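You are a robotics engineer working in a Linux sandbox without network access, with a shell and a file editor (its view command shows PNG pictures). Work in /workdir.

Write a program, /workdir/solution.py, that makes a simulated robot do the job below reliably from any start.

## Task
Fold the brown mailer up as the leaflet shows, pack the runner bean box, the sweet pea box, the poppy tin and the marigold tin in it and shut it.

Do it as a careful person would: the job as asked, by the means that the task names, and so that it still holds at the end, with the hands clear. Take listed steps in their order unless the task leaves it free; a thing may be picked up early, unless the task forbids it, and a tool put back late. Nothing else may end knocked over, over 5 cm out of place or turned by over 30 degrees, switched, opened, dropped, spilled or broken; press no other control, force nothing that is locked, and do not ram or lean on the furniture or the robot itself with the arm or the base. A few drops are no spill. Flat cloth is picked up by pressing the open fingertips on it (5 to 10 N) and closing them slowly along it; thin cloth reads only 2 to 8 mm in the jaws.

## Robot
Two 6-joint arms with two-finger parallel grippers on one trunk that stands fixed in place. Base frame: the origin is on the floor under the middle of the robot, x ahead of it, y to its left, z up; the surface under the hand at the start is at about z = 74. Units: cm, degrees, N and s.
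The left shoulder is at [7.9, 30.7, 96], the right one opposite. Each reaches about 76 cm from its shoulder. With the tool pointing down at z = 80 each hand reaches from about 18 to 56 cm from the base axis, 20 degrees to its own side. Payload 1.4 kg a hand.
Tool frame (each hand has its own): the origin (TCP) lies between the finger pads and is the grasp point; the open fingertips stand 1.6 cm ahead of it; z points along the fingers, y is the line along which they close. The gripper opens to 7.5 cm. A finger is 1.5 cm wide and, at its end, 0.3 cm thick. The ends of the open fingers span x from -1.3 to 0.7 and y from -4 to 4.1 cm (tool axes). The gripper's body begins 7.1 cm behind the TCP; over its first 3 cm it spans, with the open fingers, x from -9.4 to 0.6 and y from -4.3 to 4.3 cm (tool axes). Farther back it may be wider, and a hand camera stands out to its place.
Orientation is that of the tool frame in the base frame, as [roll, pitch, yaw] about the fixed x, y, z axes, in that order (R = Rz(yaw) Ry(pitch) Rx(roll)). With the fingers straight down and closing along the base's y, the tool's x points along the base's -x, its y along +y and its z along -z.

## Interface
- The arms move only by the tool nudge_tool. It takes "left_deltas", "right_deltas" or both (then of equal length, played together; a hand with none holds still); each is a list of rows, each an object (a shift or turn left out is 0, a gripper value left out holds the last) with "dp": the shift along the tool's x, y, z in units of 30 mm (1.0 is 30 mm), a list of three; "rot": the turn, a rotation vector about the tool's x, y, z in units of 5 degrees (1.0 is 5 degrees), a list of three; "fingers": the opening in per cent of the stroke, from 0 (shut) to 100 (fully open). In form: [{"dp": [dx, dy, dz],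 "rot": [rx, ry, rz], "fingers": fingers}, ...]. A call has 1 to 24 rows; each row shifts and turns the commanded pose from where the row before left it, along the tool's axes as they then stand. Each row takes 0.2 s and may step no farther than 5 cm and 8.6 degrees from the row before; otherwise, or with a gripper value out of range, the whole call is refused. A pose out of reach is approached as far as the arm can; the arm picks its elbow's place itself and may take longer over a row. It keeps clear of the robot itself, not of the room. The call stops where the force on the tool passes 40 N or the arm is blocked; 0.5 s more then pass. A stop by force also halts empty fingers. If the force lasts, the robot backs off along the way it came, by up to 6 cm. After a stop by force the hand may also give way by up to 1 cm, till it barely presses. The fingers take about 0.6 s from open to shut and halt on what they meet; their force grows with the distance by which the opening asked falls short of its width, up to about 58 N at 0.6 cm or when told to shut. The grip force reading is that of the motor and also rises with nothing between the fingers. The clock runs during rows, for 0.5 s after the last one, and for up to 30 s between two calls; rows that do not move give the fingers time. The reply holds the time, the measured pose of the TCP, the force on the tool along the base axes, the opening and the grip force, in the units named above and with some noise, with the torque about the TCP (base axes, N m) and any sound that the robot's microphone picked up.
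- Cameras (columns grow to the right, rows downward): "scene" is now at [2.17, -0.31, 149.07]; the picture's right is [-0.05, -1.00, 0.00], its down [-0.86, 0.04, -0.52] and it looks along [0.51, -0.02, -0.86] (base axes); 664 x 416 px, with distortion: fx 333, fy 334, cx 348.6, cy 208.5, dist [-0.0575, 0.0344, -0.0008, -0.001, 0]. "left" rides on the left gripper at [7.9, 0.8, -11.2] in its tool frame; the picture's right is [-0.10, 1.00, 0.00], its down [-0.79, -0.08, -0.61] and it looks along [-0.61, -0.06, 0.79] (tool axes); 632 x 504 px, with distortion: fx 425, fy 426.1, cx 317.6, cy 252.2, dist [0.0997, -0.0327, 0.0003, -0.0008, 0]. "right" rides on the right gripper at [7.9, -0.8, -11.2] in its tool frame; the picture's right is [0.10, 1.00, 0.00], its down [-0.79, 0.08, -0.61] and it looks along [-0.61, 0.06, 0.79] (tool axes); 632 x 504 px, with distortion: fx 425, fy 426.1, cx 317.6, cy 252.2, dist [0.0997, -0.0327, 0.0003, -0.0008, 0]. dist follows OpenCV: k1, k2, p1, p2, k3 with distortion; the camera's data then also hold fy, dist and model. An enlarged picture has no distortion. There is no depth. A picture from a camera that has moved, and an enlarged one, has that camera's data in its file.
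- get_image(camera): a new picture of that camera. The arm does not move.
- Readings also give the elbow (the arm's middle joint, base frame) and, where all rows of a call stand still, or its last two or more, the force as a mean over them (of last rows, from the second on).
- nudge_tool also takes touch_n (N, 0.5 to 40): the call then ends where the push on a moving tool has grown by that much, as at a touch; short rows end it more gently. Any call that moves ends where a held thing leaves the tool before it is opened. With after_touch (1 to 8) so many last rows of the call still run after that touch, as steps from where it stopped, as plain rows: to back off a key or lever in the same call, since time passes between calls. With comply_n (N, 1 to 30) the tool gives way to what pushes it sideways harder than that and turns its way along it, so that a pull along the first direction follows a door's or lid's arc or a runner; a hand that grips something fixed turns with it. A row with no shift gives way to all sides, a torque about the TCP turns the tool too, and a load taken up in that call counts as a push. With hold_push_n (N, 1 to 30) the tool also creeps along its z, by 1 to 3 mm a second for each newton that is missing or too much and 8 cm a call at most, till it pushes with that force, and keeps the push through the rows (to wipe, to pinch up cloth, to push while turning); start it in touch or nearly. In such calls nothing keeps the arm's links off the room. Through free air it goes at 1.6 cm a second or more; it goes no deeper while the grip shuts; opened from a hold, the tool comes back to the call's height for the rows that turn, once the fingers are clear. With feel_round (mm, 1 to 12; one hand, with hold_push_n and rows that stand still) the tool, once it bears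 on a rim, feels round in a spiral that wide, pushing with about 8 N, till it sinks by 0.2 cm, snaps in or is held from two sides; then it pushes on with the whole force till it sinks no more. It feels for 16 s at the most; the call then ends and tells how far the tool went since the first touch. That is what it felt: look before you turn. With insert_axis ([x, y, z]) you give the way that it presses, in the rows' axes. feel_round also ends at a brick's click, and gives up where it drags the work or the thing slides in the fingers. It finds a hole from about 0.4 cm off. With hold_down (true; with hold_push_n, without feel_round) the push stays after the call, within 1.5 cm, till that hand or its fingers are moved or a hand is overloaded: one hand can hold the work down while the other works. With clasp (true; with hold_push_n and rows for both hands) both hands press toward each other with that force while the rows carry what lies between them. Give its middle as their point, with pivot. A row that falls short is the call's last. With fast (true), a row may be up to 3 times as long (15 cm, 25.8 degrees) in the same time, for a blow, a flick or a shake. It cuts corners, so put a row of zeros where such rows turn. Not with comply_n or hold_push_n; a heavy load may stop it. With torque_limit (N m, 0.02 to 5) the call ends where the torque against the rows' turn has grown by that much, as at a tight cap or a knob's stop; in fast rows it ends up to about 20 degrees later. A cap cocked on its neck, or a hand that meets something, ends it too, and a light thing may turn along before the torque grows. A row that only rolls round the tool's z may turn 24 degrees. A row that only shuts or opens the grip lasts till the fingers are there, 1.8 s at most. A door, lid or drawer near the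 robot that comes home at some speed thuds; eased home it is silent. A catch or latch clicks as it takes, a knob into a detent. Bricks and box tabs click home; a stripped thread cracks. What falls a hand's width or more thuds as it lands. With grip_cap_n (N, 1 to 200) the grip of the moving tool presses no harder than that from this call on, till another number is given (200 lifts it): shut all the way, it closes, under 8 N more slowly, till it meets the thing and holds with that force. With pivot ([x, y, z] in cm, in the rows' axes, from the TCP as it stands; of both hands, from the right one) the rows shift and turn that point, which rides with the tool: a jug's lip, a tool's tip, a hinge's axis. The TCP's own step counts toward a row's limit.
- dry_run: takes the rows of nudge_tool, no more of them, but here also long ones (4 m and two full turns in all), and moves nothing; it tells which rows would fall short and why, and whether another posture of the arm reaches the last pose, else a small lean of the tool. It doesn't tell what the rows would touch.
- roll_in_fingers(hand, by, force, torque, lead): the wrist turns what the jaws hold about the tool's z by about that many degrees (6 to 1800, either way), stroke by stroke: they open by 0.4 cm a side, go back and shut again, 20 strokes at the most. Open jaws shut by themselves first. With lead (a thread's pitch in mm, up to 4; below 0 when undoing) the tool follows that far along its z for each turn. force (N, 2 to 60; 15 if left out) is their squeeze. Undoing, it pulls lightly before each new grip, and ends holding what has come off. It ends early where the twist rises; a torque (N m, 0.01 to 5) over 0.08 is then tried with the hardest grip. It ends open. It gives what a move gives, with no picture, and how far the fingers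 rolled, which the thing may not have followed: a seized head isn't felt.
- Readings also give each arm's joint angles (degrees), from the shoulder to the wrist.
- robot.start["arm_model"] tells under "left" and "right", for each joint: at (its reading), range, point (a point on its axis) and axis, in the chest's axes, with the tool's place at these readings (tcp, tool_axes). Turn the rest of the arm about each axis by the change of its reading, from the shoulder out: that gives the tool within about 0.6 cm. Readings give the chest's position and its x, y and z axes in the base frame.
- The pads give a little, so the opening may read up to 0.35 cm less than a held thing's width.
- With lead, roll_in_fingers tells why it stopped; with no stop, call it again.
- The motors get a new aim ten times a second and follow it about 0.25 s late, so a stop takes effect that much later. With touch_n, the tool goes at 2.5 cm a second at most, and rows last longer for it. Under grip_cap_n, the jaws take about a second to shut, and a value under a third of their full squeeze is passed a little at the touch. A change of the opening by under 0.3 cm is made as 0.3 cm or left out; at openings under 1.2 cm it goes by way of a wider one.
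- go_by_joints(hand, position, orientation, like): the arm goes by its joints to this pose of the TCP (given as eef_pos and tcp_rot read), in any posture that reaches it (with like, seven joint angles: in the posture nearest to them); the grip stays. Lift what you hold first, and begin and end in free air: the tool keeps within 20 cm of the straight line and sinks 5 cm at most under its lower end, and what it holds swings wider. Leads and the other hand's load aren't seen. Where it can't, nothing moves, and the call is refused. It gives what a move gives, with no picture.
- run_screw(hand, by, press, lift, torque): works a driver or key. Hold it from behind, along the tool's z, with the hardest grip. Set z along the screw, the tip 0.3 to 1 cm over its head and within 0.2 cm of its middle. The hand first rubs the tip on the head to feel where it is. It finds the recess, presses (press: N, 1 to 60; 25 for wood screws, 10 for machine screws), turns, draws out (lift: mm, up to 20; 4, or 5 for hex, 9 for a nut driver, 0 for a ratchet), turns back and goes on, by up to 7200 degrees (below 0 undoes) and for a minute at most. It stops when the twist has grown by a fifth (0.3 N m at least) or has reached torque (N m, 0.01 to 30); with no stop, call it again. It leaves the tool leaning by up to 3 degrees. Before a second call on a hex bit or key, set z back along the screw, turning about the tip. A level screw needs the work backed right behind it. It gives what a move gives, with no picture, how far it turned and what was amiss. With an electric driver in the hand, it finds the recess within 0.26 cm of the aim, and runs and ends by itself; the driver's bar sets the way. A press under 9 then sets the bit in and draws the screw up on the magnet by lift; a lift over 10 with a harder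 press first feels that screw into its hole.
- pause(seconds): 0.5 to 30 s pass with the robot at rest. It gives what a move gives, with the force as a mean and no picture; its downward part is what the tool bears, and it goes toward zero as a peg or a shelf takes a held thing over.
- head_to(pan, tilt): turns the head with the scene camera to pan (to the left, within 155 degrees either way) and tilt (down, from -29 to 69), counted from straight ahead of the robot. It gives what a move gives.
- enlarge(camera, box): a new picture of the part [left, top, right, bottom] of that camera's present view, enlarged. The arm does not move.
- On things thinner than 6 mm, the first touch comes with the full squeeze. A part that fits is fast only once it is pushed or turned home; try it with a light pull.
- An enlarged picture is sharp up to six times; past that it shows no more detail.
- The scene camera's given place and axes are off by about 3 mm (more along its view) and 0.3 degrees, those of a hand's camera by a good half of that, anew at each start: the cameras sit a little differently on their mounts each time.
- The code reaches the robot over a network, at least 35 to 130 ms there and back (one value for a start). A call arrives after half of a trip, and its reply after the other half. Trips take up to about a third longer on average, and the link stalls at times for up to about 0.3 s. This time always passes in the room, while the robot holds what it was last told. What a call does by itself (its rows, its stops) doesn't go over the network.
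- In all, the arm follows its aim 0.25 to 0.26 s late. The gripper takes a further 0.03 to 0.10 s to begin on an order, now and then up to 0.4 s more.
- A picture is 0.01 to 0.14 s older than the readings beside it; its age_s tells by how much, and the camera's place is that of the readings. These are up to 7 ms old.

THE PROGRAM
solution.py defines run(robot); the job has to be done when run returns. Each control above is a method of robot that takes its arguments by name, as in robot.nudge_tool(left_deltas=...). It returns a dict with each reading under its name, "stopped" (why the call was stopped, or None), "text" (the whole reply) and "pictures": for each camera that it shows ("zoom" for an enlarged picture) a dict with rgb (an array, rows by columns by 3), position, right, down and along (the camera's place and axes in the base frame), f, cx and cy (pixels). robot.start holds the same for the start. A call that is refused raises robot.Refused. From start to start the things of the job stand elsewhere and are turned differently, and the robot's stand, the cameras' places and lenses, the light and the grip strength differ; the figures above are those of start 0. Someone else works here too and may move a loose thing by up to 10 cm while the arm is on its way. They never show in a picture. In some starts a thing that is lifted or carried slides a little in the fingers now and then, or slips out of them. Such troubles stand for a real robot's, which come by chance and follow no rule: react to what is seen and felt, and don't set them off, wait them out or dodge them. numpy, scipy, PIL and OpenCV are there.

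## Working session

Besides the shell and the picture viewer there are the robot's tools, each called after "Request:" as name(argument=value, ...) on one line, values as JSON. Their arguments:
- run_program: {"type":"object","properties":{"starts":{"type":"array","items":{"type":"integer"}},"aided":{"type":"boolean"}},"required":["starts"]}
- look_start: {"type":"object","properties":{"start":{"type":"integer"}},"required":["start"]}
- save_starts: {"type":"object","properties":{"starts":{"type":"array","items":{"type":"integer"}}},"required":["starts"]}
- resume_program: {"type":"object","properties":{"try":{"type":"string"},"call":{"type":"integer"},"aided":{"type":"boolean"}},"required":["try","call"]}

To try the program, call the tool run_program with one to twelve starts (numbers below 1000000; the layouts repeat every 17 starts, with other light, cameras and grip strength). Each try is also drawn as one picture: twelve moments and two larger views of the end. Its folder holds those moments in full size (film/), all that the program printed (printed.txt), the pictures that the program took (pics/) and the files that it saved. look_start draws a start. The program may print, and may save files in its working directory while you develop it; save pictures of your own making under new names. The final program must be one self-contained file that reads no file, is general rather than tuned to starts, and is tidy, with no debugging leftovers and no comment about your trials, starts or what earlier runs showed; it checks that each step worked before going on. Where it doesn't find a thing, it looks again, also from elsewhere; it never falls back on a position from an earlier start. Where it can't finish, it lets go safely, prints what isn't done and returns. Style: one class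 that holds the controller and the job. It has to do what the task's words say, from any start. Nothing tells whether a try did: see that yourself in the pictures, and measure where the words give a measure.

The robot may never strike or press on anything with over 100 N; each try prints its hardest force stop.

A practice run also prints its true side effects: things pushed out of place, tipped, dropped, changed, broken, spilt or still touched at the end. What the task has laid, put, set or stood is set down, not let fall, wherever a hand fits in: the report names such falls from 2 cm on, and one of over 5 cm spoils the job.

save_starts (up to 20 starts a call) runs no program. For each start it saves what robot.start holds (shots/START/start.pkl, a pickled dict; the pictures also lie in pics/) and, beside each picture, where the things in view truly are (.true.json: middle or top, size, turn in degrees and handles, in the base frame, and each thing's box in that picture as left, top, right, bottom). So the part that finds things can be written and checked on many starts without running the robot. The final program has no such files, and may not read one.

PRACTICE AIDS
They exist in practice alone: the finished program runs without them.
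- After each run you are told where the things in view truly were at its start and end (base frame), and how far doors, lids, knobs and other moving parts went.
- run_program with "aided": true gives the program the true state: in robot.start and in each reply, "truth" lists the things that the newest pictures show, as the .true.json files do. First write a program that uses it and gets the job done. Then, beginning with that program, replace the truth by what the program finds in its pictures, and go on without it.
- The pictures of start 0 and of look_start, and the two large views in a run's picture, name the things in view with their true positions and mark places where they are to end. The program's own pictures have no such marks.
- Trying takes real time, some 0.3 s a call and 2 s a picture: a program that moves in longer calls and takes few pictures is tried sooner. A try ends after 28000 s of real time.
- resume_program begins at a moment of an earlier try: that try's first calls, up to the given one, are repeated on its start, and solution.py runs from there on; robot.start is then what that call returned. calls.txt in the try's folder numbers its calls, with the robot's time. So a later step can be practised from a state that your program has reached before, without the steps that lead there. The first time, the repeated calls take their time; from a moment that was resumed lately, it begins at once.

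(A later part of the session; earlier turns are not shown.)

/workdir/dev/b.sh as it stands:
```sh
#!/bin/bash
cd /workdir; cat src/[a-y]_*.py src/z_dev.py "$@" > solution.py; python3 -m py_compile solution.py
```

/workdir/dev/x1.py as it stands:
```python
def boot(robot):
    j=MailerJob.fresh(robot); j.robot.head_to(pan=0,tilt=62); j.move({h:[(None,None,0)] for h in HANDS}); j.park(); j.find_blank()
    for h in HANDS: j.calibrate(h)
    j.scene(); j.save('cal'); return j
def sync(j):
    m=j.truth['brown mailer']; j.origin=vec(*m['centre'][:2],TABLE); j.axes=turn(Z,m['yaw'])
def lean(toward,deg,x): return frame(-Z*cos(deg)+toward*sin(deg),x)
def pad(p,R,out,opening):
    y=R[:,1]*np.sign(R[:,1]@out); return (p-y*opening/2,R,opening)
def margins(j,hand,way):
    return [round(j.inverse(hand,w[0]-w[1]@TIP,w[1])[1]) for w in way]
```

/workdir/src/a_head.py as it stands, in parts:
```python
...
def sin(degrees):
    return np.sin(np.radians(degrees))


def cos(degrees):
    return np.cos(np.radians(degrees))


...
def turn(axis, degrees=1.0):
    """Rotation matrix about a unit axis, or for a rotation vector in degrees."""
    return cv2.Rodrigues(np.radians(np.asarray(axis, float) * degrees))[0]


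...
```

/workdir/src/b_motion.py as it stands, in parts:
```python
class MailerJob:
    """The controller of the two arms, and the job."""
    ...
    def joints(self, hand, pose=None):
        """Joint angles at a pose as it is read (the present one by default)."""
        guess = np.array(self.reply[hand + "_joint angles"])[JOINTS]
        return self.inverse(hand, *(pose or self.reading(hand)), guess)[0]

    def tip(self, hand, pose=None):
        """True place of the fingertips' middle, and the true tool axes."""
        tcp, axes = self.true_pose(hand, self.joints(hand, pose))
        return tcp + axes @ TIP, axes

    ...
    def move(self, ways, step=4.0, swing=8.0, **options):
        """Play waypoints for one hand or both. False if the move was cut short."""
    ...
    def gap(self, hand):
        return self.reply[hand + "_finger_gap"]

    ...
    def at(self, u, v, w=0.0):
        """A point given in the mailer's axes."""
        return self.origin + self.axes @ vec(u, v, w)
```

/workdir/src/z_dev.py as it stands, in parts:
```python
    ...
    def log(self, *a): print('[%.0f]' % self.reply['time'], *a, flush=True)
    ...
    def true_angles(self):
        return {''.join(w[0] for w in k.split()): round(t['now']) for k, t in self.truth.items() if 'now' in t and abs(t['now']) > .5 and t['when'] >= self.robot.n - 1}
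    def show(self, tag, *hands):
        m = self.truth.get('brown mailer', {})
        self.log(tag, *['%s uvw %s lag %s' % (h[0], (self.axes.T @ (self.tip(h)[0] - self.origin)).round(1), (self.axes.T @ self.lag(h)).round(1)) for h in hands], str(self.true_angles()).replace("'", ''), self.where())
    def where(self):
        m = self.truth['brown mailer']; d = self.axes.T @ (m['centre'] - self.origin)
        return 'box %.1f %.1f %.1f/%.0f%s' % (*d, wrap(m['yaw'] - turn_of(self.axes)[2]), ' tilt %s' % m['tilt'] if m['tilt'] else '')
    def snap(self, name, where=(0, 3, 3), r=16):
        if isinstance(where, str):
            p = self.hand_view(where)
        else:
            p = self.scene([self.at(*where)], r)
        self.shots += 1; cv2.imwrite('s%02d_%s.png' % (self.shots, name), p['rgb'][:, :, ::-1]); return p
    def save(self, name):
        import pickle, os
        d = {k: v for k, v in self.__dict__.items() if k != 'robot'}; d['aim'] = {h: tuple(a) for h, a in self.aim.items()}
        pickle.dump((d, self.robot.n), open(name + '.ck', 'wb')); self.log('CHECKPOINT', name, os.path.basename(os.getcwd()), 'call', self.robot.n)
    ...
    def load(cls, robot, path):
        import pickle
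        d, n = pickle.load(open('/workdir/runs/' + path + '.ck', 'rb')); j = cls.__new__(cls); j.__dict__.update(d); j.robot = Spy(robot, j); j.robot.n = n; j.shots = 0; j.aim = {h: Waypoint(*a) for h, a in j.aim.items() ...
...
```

View /workdir/pics/sheet.png

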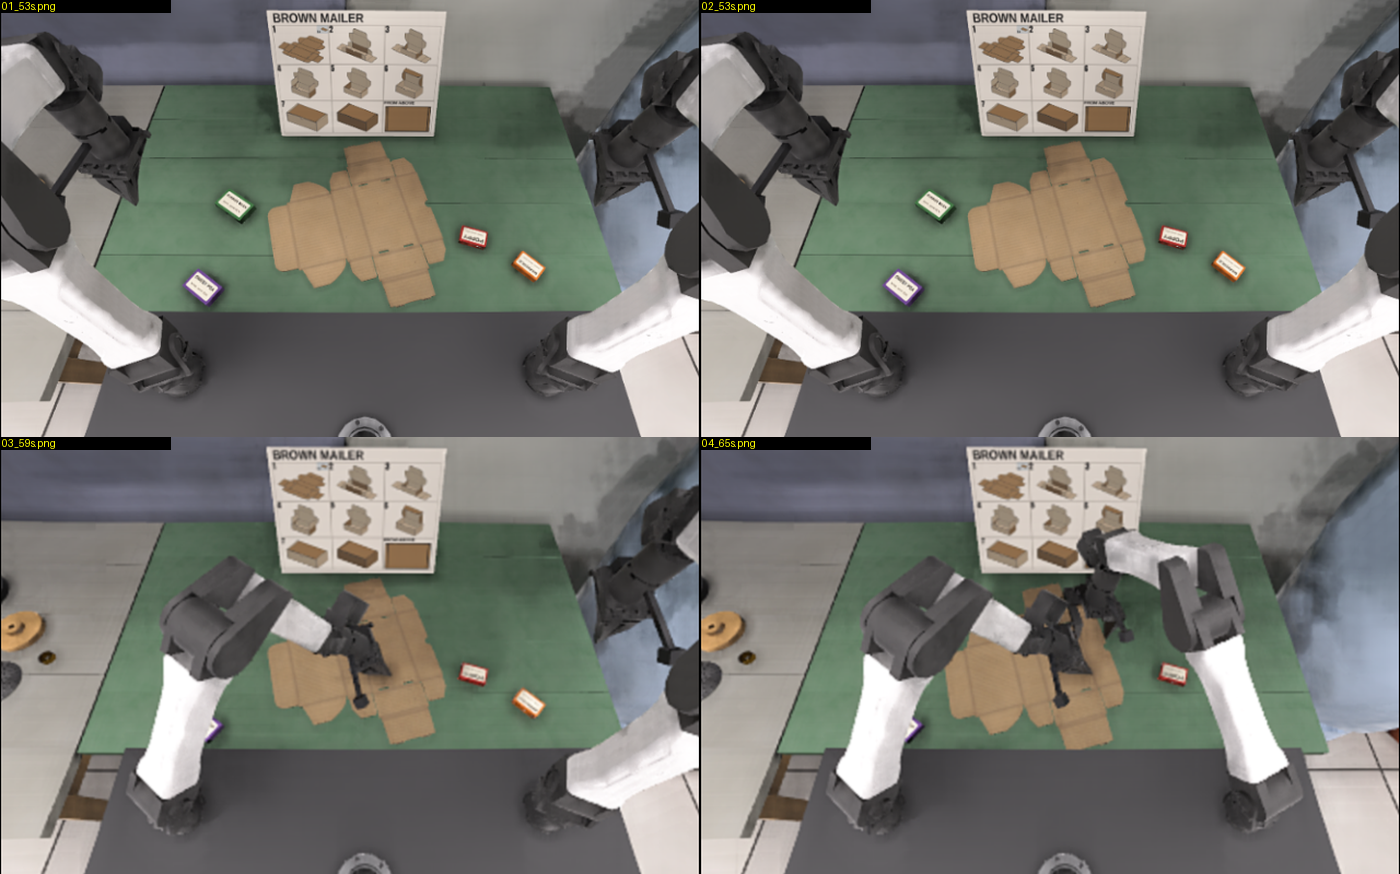

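```bash
cd /workdir; cat > dev/e10.py <<'E'
def run(robot):
    j=MailerJob.load(robot,'018_start3/cal')
    U,V=j.axes[:,0],j.axes[:,1]
    def F(h): j.log('     F',j.reply[h+'_ft_force'],j.joints(h).round(0))
    def hold(h,u,v,R,N=14):
        j.move({h:[(j.at(u,v,3),R,0),(j.at(u,v,.9),R),(j.at(u,v,.9),R),(j.at(u,v,.4),R,0,-N*Z)]}); j.show('hold',h); F(h)
    R=lean(-V,45,-U)
    j.move({'left':[(j.at(-2,0.5,10),R,0)]}); hold('left',-2,0.5,R)
    j.save('held')
    for N,tilt,quick in ((7,4,0),(10,4,0),(10,4,1),(10,8,1)):
        sync(j);U,V=j.axes[:,0],j.axes[:,1]
        R=lean(V,tilt,-U); H=j.at(-4,-5.65,0)
        def P(a,r,o=7.5,R=R,dw=0,F=0,down=0):
            d=-V*cos(a)+Z*sin(a); return pad(H+r*d+dw*Z,R,-V,o)+(-F*d-down*Z,)
        j.move({'right':[P(0,7,dw=6),P(0,6.8,dw=1.5),P(0,6.6,down=3)]}); F('right')
        j.move({'right':[P(0,5.8,F=N,down=4)]},step=1); j.show((N,tilt),'right'); F('right')
        way=[P(15,5.8,F=N,down=-3),P(30,5.8,F=N,down=-3),P(45,5.8,F=N*.8,down=-2)]
        for w in ([way] if quick else [[w] for w in way]):
            j.move({'right':w},step=2); j.show('  ','right')
        if j.true_angles().get('fw',0)>25: break
        j.move({'right':[P(40,7),P(0,7,dw=6)]}); j.show('  off')
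    j.snap('f',(0,0,3),12)
E
dev/b.sh dev/x1.py dev/e10.py
```

```text
(no output)
```

Request:
resume_program(try="018_start3", call=40, aided=true)

```text
start 3: the program ran to its end; ended at 86 s after 23 calls; force stops 0; side effects: seed mailer is still touched; picture: runs/022_start3/film.png
truly, at the start (base frame, cm): brown mailer middle [42.8, -4.8, 74.1], turned 15.0 degrees; runner bean box middle [44.5, 31.6, 75.0], turned -125.0 degrees; brown mailer inside top [42.7, -4.4, 74.3], turned 15.0 degrees; sweet pea box middle [24.1, 35.1, 74.9], turned -125.0 degrees; poppy tin middle [36.2, -25.3, 74.8], turned 72.0 degrees; marigold tin middle [29.0, -36.9, 74.8], turned 46.0 degrees; brown mailer left lid wing middle [27.8, 8.9, 74.1], turned to 0.0 degrees (shut 90.0, open 0.0); brown mailer lid middle [38.5, 11.6, 74.1], turned to -0.0 degrees (shut 90.0, open 0.0); brown mailer tuck flap middle [36.5, 19.4, 74.1], turned to -0.0 degrees (shut 90.0, open 0.0); brown mailer left front ear middle [33.1, -16.0, 74.1], turned to -0.0 degrees (shut 90.0, open 0.0); brown mailer left wall top middle [27.1, -8.9, 74.1], turned to 0.0 degrees (shut 90.0, open 0.0); brown mailer left outer wall middle [30.2, -8.1, 74.1], turned to -0.0 degrees (shut 90.0, open 0.0); brown mailer left inner wall middle [24.0, -9.7, 74.1], turned to 0.0 degrees (shut 90.0, open 0.0); brown mailer left back ear middle [28.8, 0.2, 74.1], turned to 0.0 degrees (shut 90.0, open 0.0); brown mailer back wall middle [40.6, 3.5, 74.1], turned to -0.0 degrees (shut 90.0, open 0.0); brown mailer right lid wing middle [49.2, 14.5, 74.1], turned to 0.0 degrees (shut 90.0, open 0.0)
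truly, at the end (base frame, cm): brown mailer middle [42.8, -4.8, 74.1], turned 15.0 degrees; runner bean box middle [44.5, 31.6, 75.0], turned -125.0 degrees; brown mailer inside top [42.7, -4.4, 74.3], turned 15.0 degrees; sweet pea box middle [24.1, 35.1, 74.9], turned -125.0 degrees; poppy tin middle [36.2, -25.3, 74.8], turned 72.0 degrees; marigold tin middle [29.0, -36.9, 74.8], turned 46.0 degrees; brown mailer back wall middle [40.6, 3.5, 74.2], turned to 0.0 degrees (shut 90.0, open 0.0); brown mailer front wall middle [45.0, -13.0, 74.2], turned to 0.0 degrees (shut 90.0, open 0.0); brown mailer left outer wall middle [30.2, -8.1, 74.2], turned to 0.0 degrees (shut 90.0, open 0.0); brown mailer left front ear middle [33.1, -16.0, 74.2], turned to 0.0 degrees (shut 90.0, open 0.0); brown mailer left back ear middle [28.8, 0.3, 74.2], turned to 0.0 degrees (shut 90.0, open 0.0); brown mailer left wall top middle [27.1, -8.9, 74.2], turned to -0.0 degrees (shut 90.0, open 0.0); brown mailer lid middle [38.5, 11.6, 74.2], turned to -0.0 degrees (shut 90.0, open 0.0); brown mailer right outer wall middle [55.4, -1.5, 74.2], turned to 0.0 degrees (shut 90.0, open 0.0); brown mailer right back ear middle [52.5, 6.5, 74.2], turned to 0.0 degrees (shut 90.0, open 0.0); brown mailer left inner wall middle [24.0, -9.7, 74.2], turned to -0.0 degrees (shut 90.0, open 0.0)
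truly, parts that move: brown mailer left lid wing turns from 90 (shut) to 0 (open) degrees: 0 at the start, 0 to 0 on the way, 0 at the end; brown mailer lid turns from 90 (shut) to 0 (open) degrees: -0 at the start, -0 to -0 on the way, -0 at the end; brown mailer tuck flap turns from 90 (shut) to 0 (open) degrees: -0 at the start, -0 to -0 on the way, -0 at the end; brown mailer left front ear turns from 90 (shut) to 0 (open) degrees: -0 at the start, -0 to -0 on the way, 0 at the end; brown mailer left wall top turns from 90 (shut) to 0 (open) degrees: 0 at the start, 0 to 0 on the way, -0 at the end; brown mailer left outer wall turns from 90 (shut) to 0 (open) degrees: -0 at the start, -0 to -0 on the way, 0 at the end; brown mailer left inner wall turns from 90 (shut) to 0 (open) degrees: 0 at the start, 0 to 0 on the way, -0 at the end; brown mailer left back ear turns from 90 (shut) to 0 (open) degrees: 0 at the start, 0 to 0 on the way, 0 at the end
[59] hold l uvw [-2.1  1.   0.1] lag [-0.1  0.5 -0.3] {} box 0.1 -0.0 0.1/0
[59]      F [0.1, 2.2, 18.3] [ 31.  48. 110. -15.  60.  57.]
[59] CHECKPOINT held 022_start3 call 42
[62]      F [0.8, 0.1, 7.5] [21. 51. 83. 50. 87.  4.]
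[63] (7, 4) r uvw [-4.1 -7.3  0.3] lag [-0.1  0.4  0.1] {} box 0.0 0.0 0.1/0
[63]      F [0.6, -6.7, 6.2] [23. 52. 83. 50. 85.  5.]
[64]    r uvw [-4.1 -7.3  1.2] lag [-0.1  0.2 -0.6] {fw: 8} box 0.0 0.0 0.1/0
[65]    r uvw [-4. -4.  3.] lag [ 0.   2.9 -0.1] {} box 0.0 0.0 0.1/0
[66]    r uvw [-4.2 -3.9  3.6] lag [-0.2  2.1 -0.7] {} box 0.0 0.0 0.1/0
[67]   off {} box 0.0 0.0 0.1/0
[68]      F [-1.6, 0.1, 7.2] [21. 52. 83. 50. 87.  4.]
[70] (10, 4) r uvw [-4.  -7.2  0.4] lag [-0.   0.5  0.1] {} box 0.0 0.0 0.1/0
[70]      F [7.4, -8.5, 4.2] [23. 51. 83. 50. 85.  5.]
[71]    r uvw [-4.1 -7.2  1. ] lag [-0.1  0.3 -0.7] {fw: 6} box 0.0 0.0 0.1/0
[72]    r uvw [-4.1 -7.1  1.6] lag [-0.1 -0.1 -1.5] {fw: 14} box 0.0 0.0 0.1/0
[72]    r uvw [-3.9 -3.1  3.5] lag [ 0.1  2.9 -0.9] {} box 0.0 0.0 0.1/0
[74]   off {} box 0.0 0.0 0.1/0
[75]      F [-0.7, 0.5, 7.8] [21. 51. 83. 50. 86.  4.]
[77] (10, 4) r uvw [-4.1 -7.2  0.4] lag [-0.1  0.5  0.1] {} box 0.0 0.0 0.1/0
[77]      F [0.1, -10.9, 4.1] [23. 51. 83. 50. 85.  5.]
[78]    r uvw [-4.  -3.2  3.4] lag [-0.   2.9 -0.9] {} box 0.0 0.0 0.1/0
[80]   off {} box 0.0 0.0 0.1/0
[81]      F [-0.3, 0.2, 8.3] [20. 51. 84. 50. 82.  2.]
[83] (10, 8) r uvw [-4.2 -7.3  0.7] lag [-0.2  0.5  0.1] {} box 0.0 0.0 0.1/0
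[83]      F [3.6, -9.1, 7.2] [21. 51. 84. 50. 80.  4.]
[84]    r uvw [-4.2 -3.2  3.6] lag [-0.2  2.8 -1.1] {} box 0.0 0.0 0.1/0
[86]   off {} box 0.0 0.0 0.1/0
```

```bash
cd /workdir
cat > dev/e10.py <<'E'
def run(robot):
    j=MailerJob.load(robot,'022_start3/held')
    U,V=j.axes[:,0],j.axes[:,1]
    j.move({'left':[(None,None,0,-20*Z-4*V)]})
    for N,tilt,yaw in ((14,2,0),(18,2,0),(14,-2,0),(14,2,20)):
        sync(j);U,V=j.axes[:,0],j.axes[:,1]
        R=turn(Z,yaw)@lean(V,tilt,-U); H=j.at(-4,-5.65,0)
        def P(a,r,o=7.5,R=R,dw=0,F=0,down=0):
            d=-V*cos(a)+Z*sin(a); return pad(H+r*d+dw*Z,R,-V,o)+(-F*d-down*Z,)
        j.move({'right':[P(0,7,dw=6),P(0,6.8,dw=1.5),P(0,6.6,down=3)]})
        j.move({'right':[P(0,5.8,F=N,down=4)]},step=1); out=[]
        for a in (10,17,24,31,40):
            j.move({'right':[P(a,5.8,F=N,down=-4)]},step=2)
            p=j.axes.T@(j.tip('right')[0]-(j.aim['right'].tip-(H+5.8*(-V*cos(a)+Z*sin(a))))-j.origin)
            out.append('%d:(%.1f %.1f) F(%.0f %.0f)'%(j.true_angles().get('fw',0),*p[1:],*(j.axes.T@j.reply['right_ft_force'])[1:]))
            if p[1]>-9.5 and j.true_angles().get('fw',0)<10: break
        j.log(N,tilt,yaw,*out,j.where())
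        if j.true_angles().get('fw',0)>25: break
        j.move({'right':[P(40,7),P(0,7,dw=6)]}); j.log('  off',j.truth['front wall']['now'])
    j.snap('f',(0,0,3),12)
E
dev/b.sh dev/x1.py dev/e10.py
```

```text
(no output)
```

Request:
resume_program(try="022_start3", call=42, aided=true)

```text
start 3: the program ran to its end; ended at 97 s after 33 calls; force stops 0; side effects: seed mailer is still touched; seed mailer front is still touched; picture: runs/023_start3/film.png
truly, at the start (base frame, cm): brown mailer middle [42.8, -4.8, 74.1], turned 15.0 degrees; runner bean box middle [44.5, 31.6, 75.0], turned -125.0 degrees; brown mailer inside top [42.7, -4.4, 74.3], turned 15.0 degrees; sweet pea box middle [24.1, 35.1, 74.9], turned -125.0 degrees; poppy tin middle [36.2, -25.3, 74.8], turned 72.0 degrees; marigold tin middle [29.0, -36.9, 74.8], turned 46.0 degrees; brown mailer left lid wing middle [27.8, 8.9, 74.1], turned to 0.0 degrees (shut 90.0, open 0.0); brown mailer lid middle [38.5, 11.6, 74.1], turned to -0.0 degrees (shut 90.0, open 0.0); brown mailer tuck flap middle [36.5, 19.4, 74.1], turned to -0.0 degrees (shut 90.0, open 0.0); brown mailer left front ear middle [33.1, -16.0, 74.1], turned to -0.0 degrees (shut 90.0, open 0.0); brown mailer left wall top middle [27.1, -8.9, 74.1], turned to 0.0 degrees (shut 90.0, open 0.0); brown mailer left outer wall middle [30.2, -8.1, 74.1], turned to -0.0 degrees (shut 90.0, open 0.0); brown mailer left inner wall middle [24.0, -9.7, 74.1], turned to 0.0 degrees (shut 90.0, open 0.0); brown mailer left back ear middle [28.8, 0.2, 74.1], turned to 0.0 degrees (shut 90.0, open 0.0); brown mailer back wall middle [40.6, 3.5, 74.1], turned to -0.0 degrees (shut 90.0, open 0.0); brown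 mailer right lid wing middle [49.2, 14.5, 74.1], turned to 0.0 degrees (shut 90.0, open 0.0)
truly, at the end (base frame, cm): brown mailer middle [42.7, -3.9, 74.1], turned 12.0 degrees; runner bean box middle [44.5, 31.6, 75.0], turned -125.0 degrees; brown mailer inside top [42.6, -3.5, 74.3], turned 12.0 degrees; sweet pea box middle [24.1, 35.1, 74.9], turned -125.0 degrees; poppy tin middle [36.2, -25.3, 74.8], turned 72.0 degrees; marigold tin middle [29.0, -36.9, 74.8], turned 46.0 degrees; brown mailer front wall middle [44.4, -12.0, 75.4], turned to 26.4 degrees (shut 90.0, open 0.0); brown mailer left front ear middle [32.4, -14.4, 75.4], turned to 0.0 degrees (shut 90.0, open 0.0); brown mailer back wall middle [40.9, 4.5, 74.2], turned to 0.0 degrees (shut 90.0, open 0.0); brown mailer left outer wall middle [30.0, -6.7, 74.2], turned to 0.1 degrees (shut 90.0, open 0.0); brown mailer left back ear middle [29.0, 1.7, 74.2], turned to 0.1 degrees (shut 90.0, open 0.0); brown mailer left wall top middle [26.8, -7.3, 74.2], turned to -0.0 degrees (shut 90.0, open 0.0); brown mailer right outer wall middle [55.4, -1.2, 74.2], turned to 0.3 degrees (shut 90.0, open 0.0); brown mailer lid middle [39.1, 12.6, 74.2], turned to -0.1 degrees (shut 90.0, open 0.0); brown mailer right back ear middle [52.9, 6.9, 74.2], turned to 0.1 degrees (shut 90.0, open 0.0); brown mailer left inner wall middle [23.7, -8.0, 74.2], turned to -0.0 degrees (shut 90.0, open 0.0)
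truly, parts that move: brown mailer left lid wing turns from 90 (shut) to 0 (open) degrees: 0 at the start, 0 to 0 on the way, 0 at the end; brown mailer lid turns from 90 (shut) to 0 (open) degrees: -0 at the start, -0.1 to -0 on the way, -0.1 at the end; brown mailer tuck flap turns from 90 (shut) to 0 (open) degrees: -0 at the start, -0 to -0 on the way, -0 at the end; brown mailer left front ear turns from 90 (shut) to 0 (open) degrees: -0 at the start, -0 to -0 on the way, 0 at the end; brown mailer left wall top turns from 90 (shut) to 0 (open) degrees: 0 at the start, 0 to 0 on the way, -0 at the end; brown mailer left outer wall turns from 90 (shut) to 0 (open) degrees: -0 at the start, -0 to 0.1 on the way, 0.1 at the end; brown mailer left inner wall turns from 90 (shut) to 0 (open) degrees: 0 at the start, 0 to 0 on the way, -0 at the end; brown mailer left back ear turns from 90 (shut) to 0 (open) degrees: 0 at the start, 0 to 0.1 on the way, 0.1 at the end
[69] 14 2 0 7:(-10.8 0.9) F(-14 -2) 10:(-10.8 1.1) F(-14 -2) 13:(-10.7 1.4) F(-13 -3) 15:(-10.7 1.5) F(-12 -2) 17:(-10.6 1.7) F(-12 -1) box 0.0 0.0 0.1/0
[71]   off 1.7
[78] 18 2 0 8:(-9.7 0.9) F(-15 -2) 10:(-9.7 1.0) F(-16 -0) 11:(-9.6 1.0) F(-16 -0) 12:(-9.6 1.2) F(-14 -1) 14:(-9.6 1.3) F(-16 -1) box 0.1 0.9 0.1/-3
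[80]   off 2.2
[88] 14 -2 0 10:(-10.8 1.2) F(-14 -2) 13:(-10.7 1.4) F(-14 -1) 16:(-10.6 1.7) F(-14 -1) 18:(-10.6 1.8) F(-16 -1) 20:(-10.6 2.0) F(-10 -1) box 0.0 0.0 0.1/0
[89]   off 3.8
[97] 14 2 20 16:(-10.8 1.3) F(-13 -2) 18:(-10.7 1.5) F(-14 -2) 20:(-10.7 1.7) F(-15 -1) 22:(-10.6 1.9) F(-13 -1) 26:(-10.5 2.3) F(-13 0) box 0.0 0.0 0.1/0
```

```bash
cd /workdir
cat > dev/e10.py <<'E'
def run(robot):
    j=MailerJob.load(robot,'022_start3/held')
    U,V=j.axes[:,0],j.axes[:,1]
    j.move({'left':[(None,None,0,-18*Z-4*V)]})
    R=lean(V,2,-U); H=j.at(-4,-5.65,0)
    def P(s,w,F=0,down=0,o=7.5,R=R): return pad(H-s*V+w*Z,R,-V,o)+(F*V-down*Z,)
    def A(a,r,F,o=7.5,R=R): return P(r*cos(a)+.15*sin(a),r*sin(a)+.15-.15*cos(a),F*sin(a),-F*cos(a),o,R)
    def st(tag):
        p=j.axes.T@(j.tip('right')[0]-R[:,1]*np.sign(R[:,1]@V)*j.gap('right')/2-H)
        j.log(tag,j.true_angles(),'(%.1f %.1f) F(%.0f %.0f)'%(-p[1],p[2],*(j.axes.T@j.reply['right_ft_force'])[1:]),j.where())
    j.move({'right':[P(7,6),P(6.8,1.5),P(6.6,0,down=3)]})
    j.move({'right':[P(5.8,0,14,4),P(5.8,1,14,-3),P(5.6,2,13,-2),P(5,3,10,0)]},step=1); st('scoop')
    for a in (60,80): j.move({'right':[A(a,4.5,7)]},step=1); st(a)
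    j.move({'right':[A(80,4.5,0),A(30,5,0)]},step=1); st('rest')
    j.move({'left':[(None,None),(j.at(-2,.5,2),None),(j.at(-2,4.5,2),None),(j.at(-2,4.5,.4),None,0,-16*Z)]})
    R=lean(V,15,-U)
    for a in (60,90,110,130,150,170): j.move({'right':[A(a,4.5,7*min(1,(a-40)/40),3,R)]},step=1); st(a)
    j.move({'right':[A(a,4.5,0,3,R) for a in (170,140,110,80,60)]},step=1.5); st('rest')
    for a in (45,20):
        j.move({'right':[A(60,4.5,0,3,R),A(60,9,0,0,R),A(120,9,0,0,R),A(120,4.5,0,0,R),A(90,4.5,0,0,R),A(70,4.5,-1,0,R),A(a,4.5,-5,0,R)]},step=1.5); st('back')
        j.move({'right':[A(a,4.5,0,0,R),A(70,4.5,0,0,R),A(120,4.5,0,0,R),A(120,9,0,0,R),A(60,9,0,0,R)]},step=1.5); st('rest')
E
dev/b.sh dev/x1.py dev/e10.py
```

```text
(no output)
```

Request:
resume_program(try="022_start3", call=42, aided=true)

```text
start 3: the program ran to its end; ended at 101 s after 18 calls; force stops 1, the hardest at 40 N; side effects: seed mailer is still touched; picture: runs/024_start3/film.png
truly, at the start (base frame, cm): brown mailer middle [42.8, -4.8, 74.1], turned 15.0 degrees; runner bean box middle [44.5, 31.6, 75.0], turned -125.0 degrees; brown mailer inside top [42.7, -4.4, 74.3], turned 15.0 degrees; sweet pea box middle [24.1, 35.1, 74.9], turned -125.0 degrees; poppy tin middle [36.2, -25.3, 74.8], turned 72.0 degrees; marigold tin middle [29.0, -36.9, 74.8], turned 46.0 degrees; brown mailer left lid wing middle [27.8, 8.9, 74.1], turned to 0.0 degrees (shut 90.0, open 0.0); brown mailer lid middle [38.5, 11.6, 74.1], turned to -0.0 degrees (shut 90.0, open 0.0); brown mailer tuck flap middle [36.5, 19.4, 74.1], turned to -0.0 degrees (shut 90.0, open 0.0); brown mailer left front ear middle [33.1, -16.0, 74.1], turned to -0.0 degrees (shut 90.0,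 open 0.0); brown mailer left wall top middle [27.1, -8.9, 74.1], turned to 0.0 degrees (shut 90.0, open 0.0); brown mailer left outer wall middle [30.2, -8.1, 74.1], turned to -0.0 degrees (shut 90.0, open 0.0); brown mailer left inner wall middle [24.0, -9.7, 74.1], turned to 0.0 degrees (shut 90.0, open 0.0); brown mailer left back ear middle [28.8, 0.2, 74.1], turned to 0.0 degrees (shut 90.0, open 0.0); brown mailer back wall middle [40.6, 3.5, 74.1], turned to -0.0 degrees (shut 90.0, open 0.0); brown mailer right lid wing middle [49.2, 14.5, 74.1], turned to 0.0 degrees (shut 90.0, open 0.0)
truly, at the end (base frame, cm): brown mailer middle [41.4, 1.6, 74.1], turned 10.0 degrees; runner bean box middle [44.9, 34.2, 75.0], turned -122.0 degrees; brown mailer inside top [41.3, 2.0, 74.3], turned 10.0 degrees; sweet pea box middle [24.1, 35.1, 74.9], turned -125.0 degrees; poppy tin middle [36.2, -25.3, 74.8], turned 72.0 degrees; marigold tin middle [29.0, -36.9, 74.8], turned 46.0 degrees; brown mailer front wall middle [43.0, -6.7, 74.2], turned to 0.0 degrees (shut 90.0, open 0.0); brown mailer back wall middle [39.8, 10.1, 74.1], turned to -0.0 degrees (shut 90.0, open 0.0); brown mailer left outer wall middle [28.6, -0.7, 74.2], turned to 0.0 degrees (shut 90.0, open 0.0); brown mailer left front ear middle [30.9, -8.9, 74.2], turned to 0.0 degrees (shut 90.0, open 0.0); brown mailer left back ear middle [27.8, 7.7, 74.2], turned to 0.0 degrees (shut 90.0, open 0.0); brown mailer left wall top middle [25.4, -1.3, 74.2], turned to 0.0 degrees (shut 90.0, open 0.0); brown mailer right outer wall middle [54.2, 4.0, 74.2], turned to 0.0 degrees (shut 90.0, open 0.0); brown mailer right front ear middle [55.0, -4.4, 74.2], turned to 0.0 degrees (shut 90.0, open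 0.0); brown mailer right back ear middle [51.9, 12.1, 74.2], turned to 0.0 degrees (shut 90.0, open 0.0); brown mailer left inner wall middle [22.3, -1.9, 74.2], turned to 0.0 degrees (shut 90.0, open 0.0)
truly, parts that move: brown mailer left lid wing turns from 90 (shut) to 0 (open) degrees: 0 at the start, 0 to 0 on the way, 0 at the end; brown mailer lid turns from 90 (shut) to 0 (open) degrees: -0 at the start, -0 to -0 on the way, -0 at the end; brown mailer tuck flap turns from 90 (shut) to 0 (open) degrees: -0 at the start, -0 to -0 on the way, -0 at the end; brown mailer left front ear turns from 90 (shut) to 0 (open) degrees: -0 at the start, -0 to -0 on the way, 0 at the end; brown mailer left wall top turns from 90 (shut) to 0 (open) degrees: 0 at the start, 0 to 0 on the way, 0 at the end; brown mailer left outer wall turns from 90 (shut) to 0 (open) degrees: -0 at the start, -0 to -0 on the way, 0 at the end; brown mailer left inner wall turns from 90 (shut) to 0 (open) degrees: 0 at the start, 0 to 0 on the way, 0 at the end; brown mailer left back ear turns from 90 (shut) to 0 (open) degrees: 0 at the start, 0 to 0 on the way, 0 at the end
[63] !! ['stopped in row 12 (right hand): the force on the tool passed its limit at 40 N (the readings are from after th']
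[66] scoop {} (-1.2 3.7) F(1 -2) box 0.4 6.6 0.2/-5
[67] 60 {} (-1.5 5.1) F(0 -1) box 0.4 6.6 0.2/-5
[68] 80 {} (-1.9 5.4) F(-3 -1) box 0.4 6.6 0.2/-5
[71] rest {} (4.0 2.6) F(0 2) box 0.4 6.6 0.2/-5
[75] 60 {} (0.3 4.5) F(1 -0) box 0.4 6.6 0.1/-5
[76] 90 {} (-3.8 5.5) F(-0 -0) box 0.4 6.6 0.1/-5
[78] 110 {} (-4.9 5.0) F(1 0) box 0.4 6.6 0.1/-5
[79] 130 {} (-5.4 3.2) F(-0 0) box 0.4 6.6 0.1/-5
[80] 150 {} (-5.2 1.1) F(-0 0) box 0.4 6.6 0.1/-5
[81] 170 {} (-4.8 0.3) F(1 5) box 0.4 6.6 0.1/-5
[84] rest {} (2.2 3.7) F(1 0) box 0.4 6.6 0.1/-5
[88] back {} (5.5 1.9) F(0 -1) box 0.3 6.5 0.1/-5
[92] rest {} (4.4 7.5) F(1 -0) box 0.3 6.5 0.1/-5
[97] back {} (5.4 0.3) F(0 1) box 0.3 6.5 0.1/-5
[101] rest {} (4.5 7.5) F(-0 -0) box 0.3 6.5 0.1/-5
```

```bash
cd /workdir && ls && ls src dev runs | head -100
```

```text
__pycache__
ck
dev
geo.py
pics
runs
shots
solution.py
src
start0
dev:
b.sh
blank.py
cal12.pkl
cal3.pkl
cal8.pkl
e1.py
e10.py
e11.py
e2.py
e3.py
e4.py
e5.py
e6.py
e7.py
e8.py
e9.py
kin.py
lib0.py
mk.sh
rect.py
rect1.py
sheet.py
top.py
vis.py
x0.py
x1.py

runs:
002_start0
003_start2
004_start9
005_start2
006_start9
007_start8
008_start12
008_start3
008_start8
009_start8
010_start8
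011_start8
012_start8
013_start8
014_start8
015_start8
016_start8
017_start8
018_start3
019_start3
020_start3
021_start3
022_start3
023_start3
024_start3

src:
a_head.py
b_motion.py
c_vision.py
z_dev.py
```

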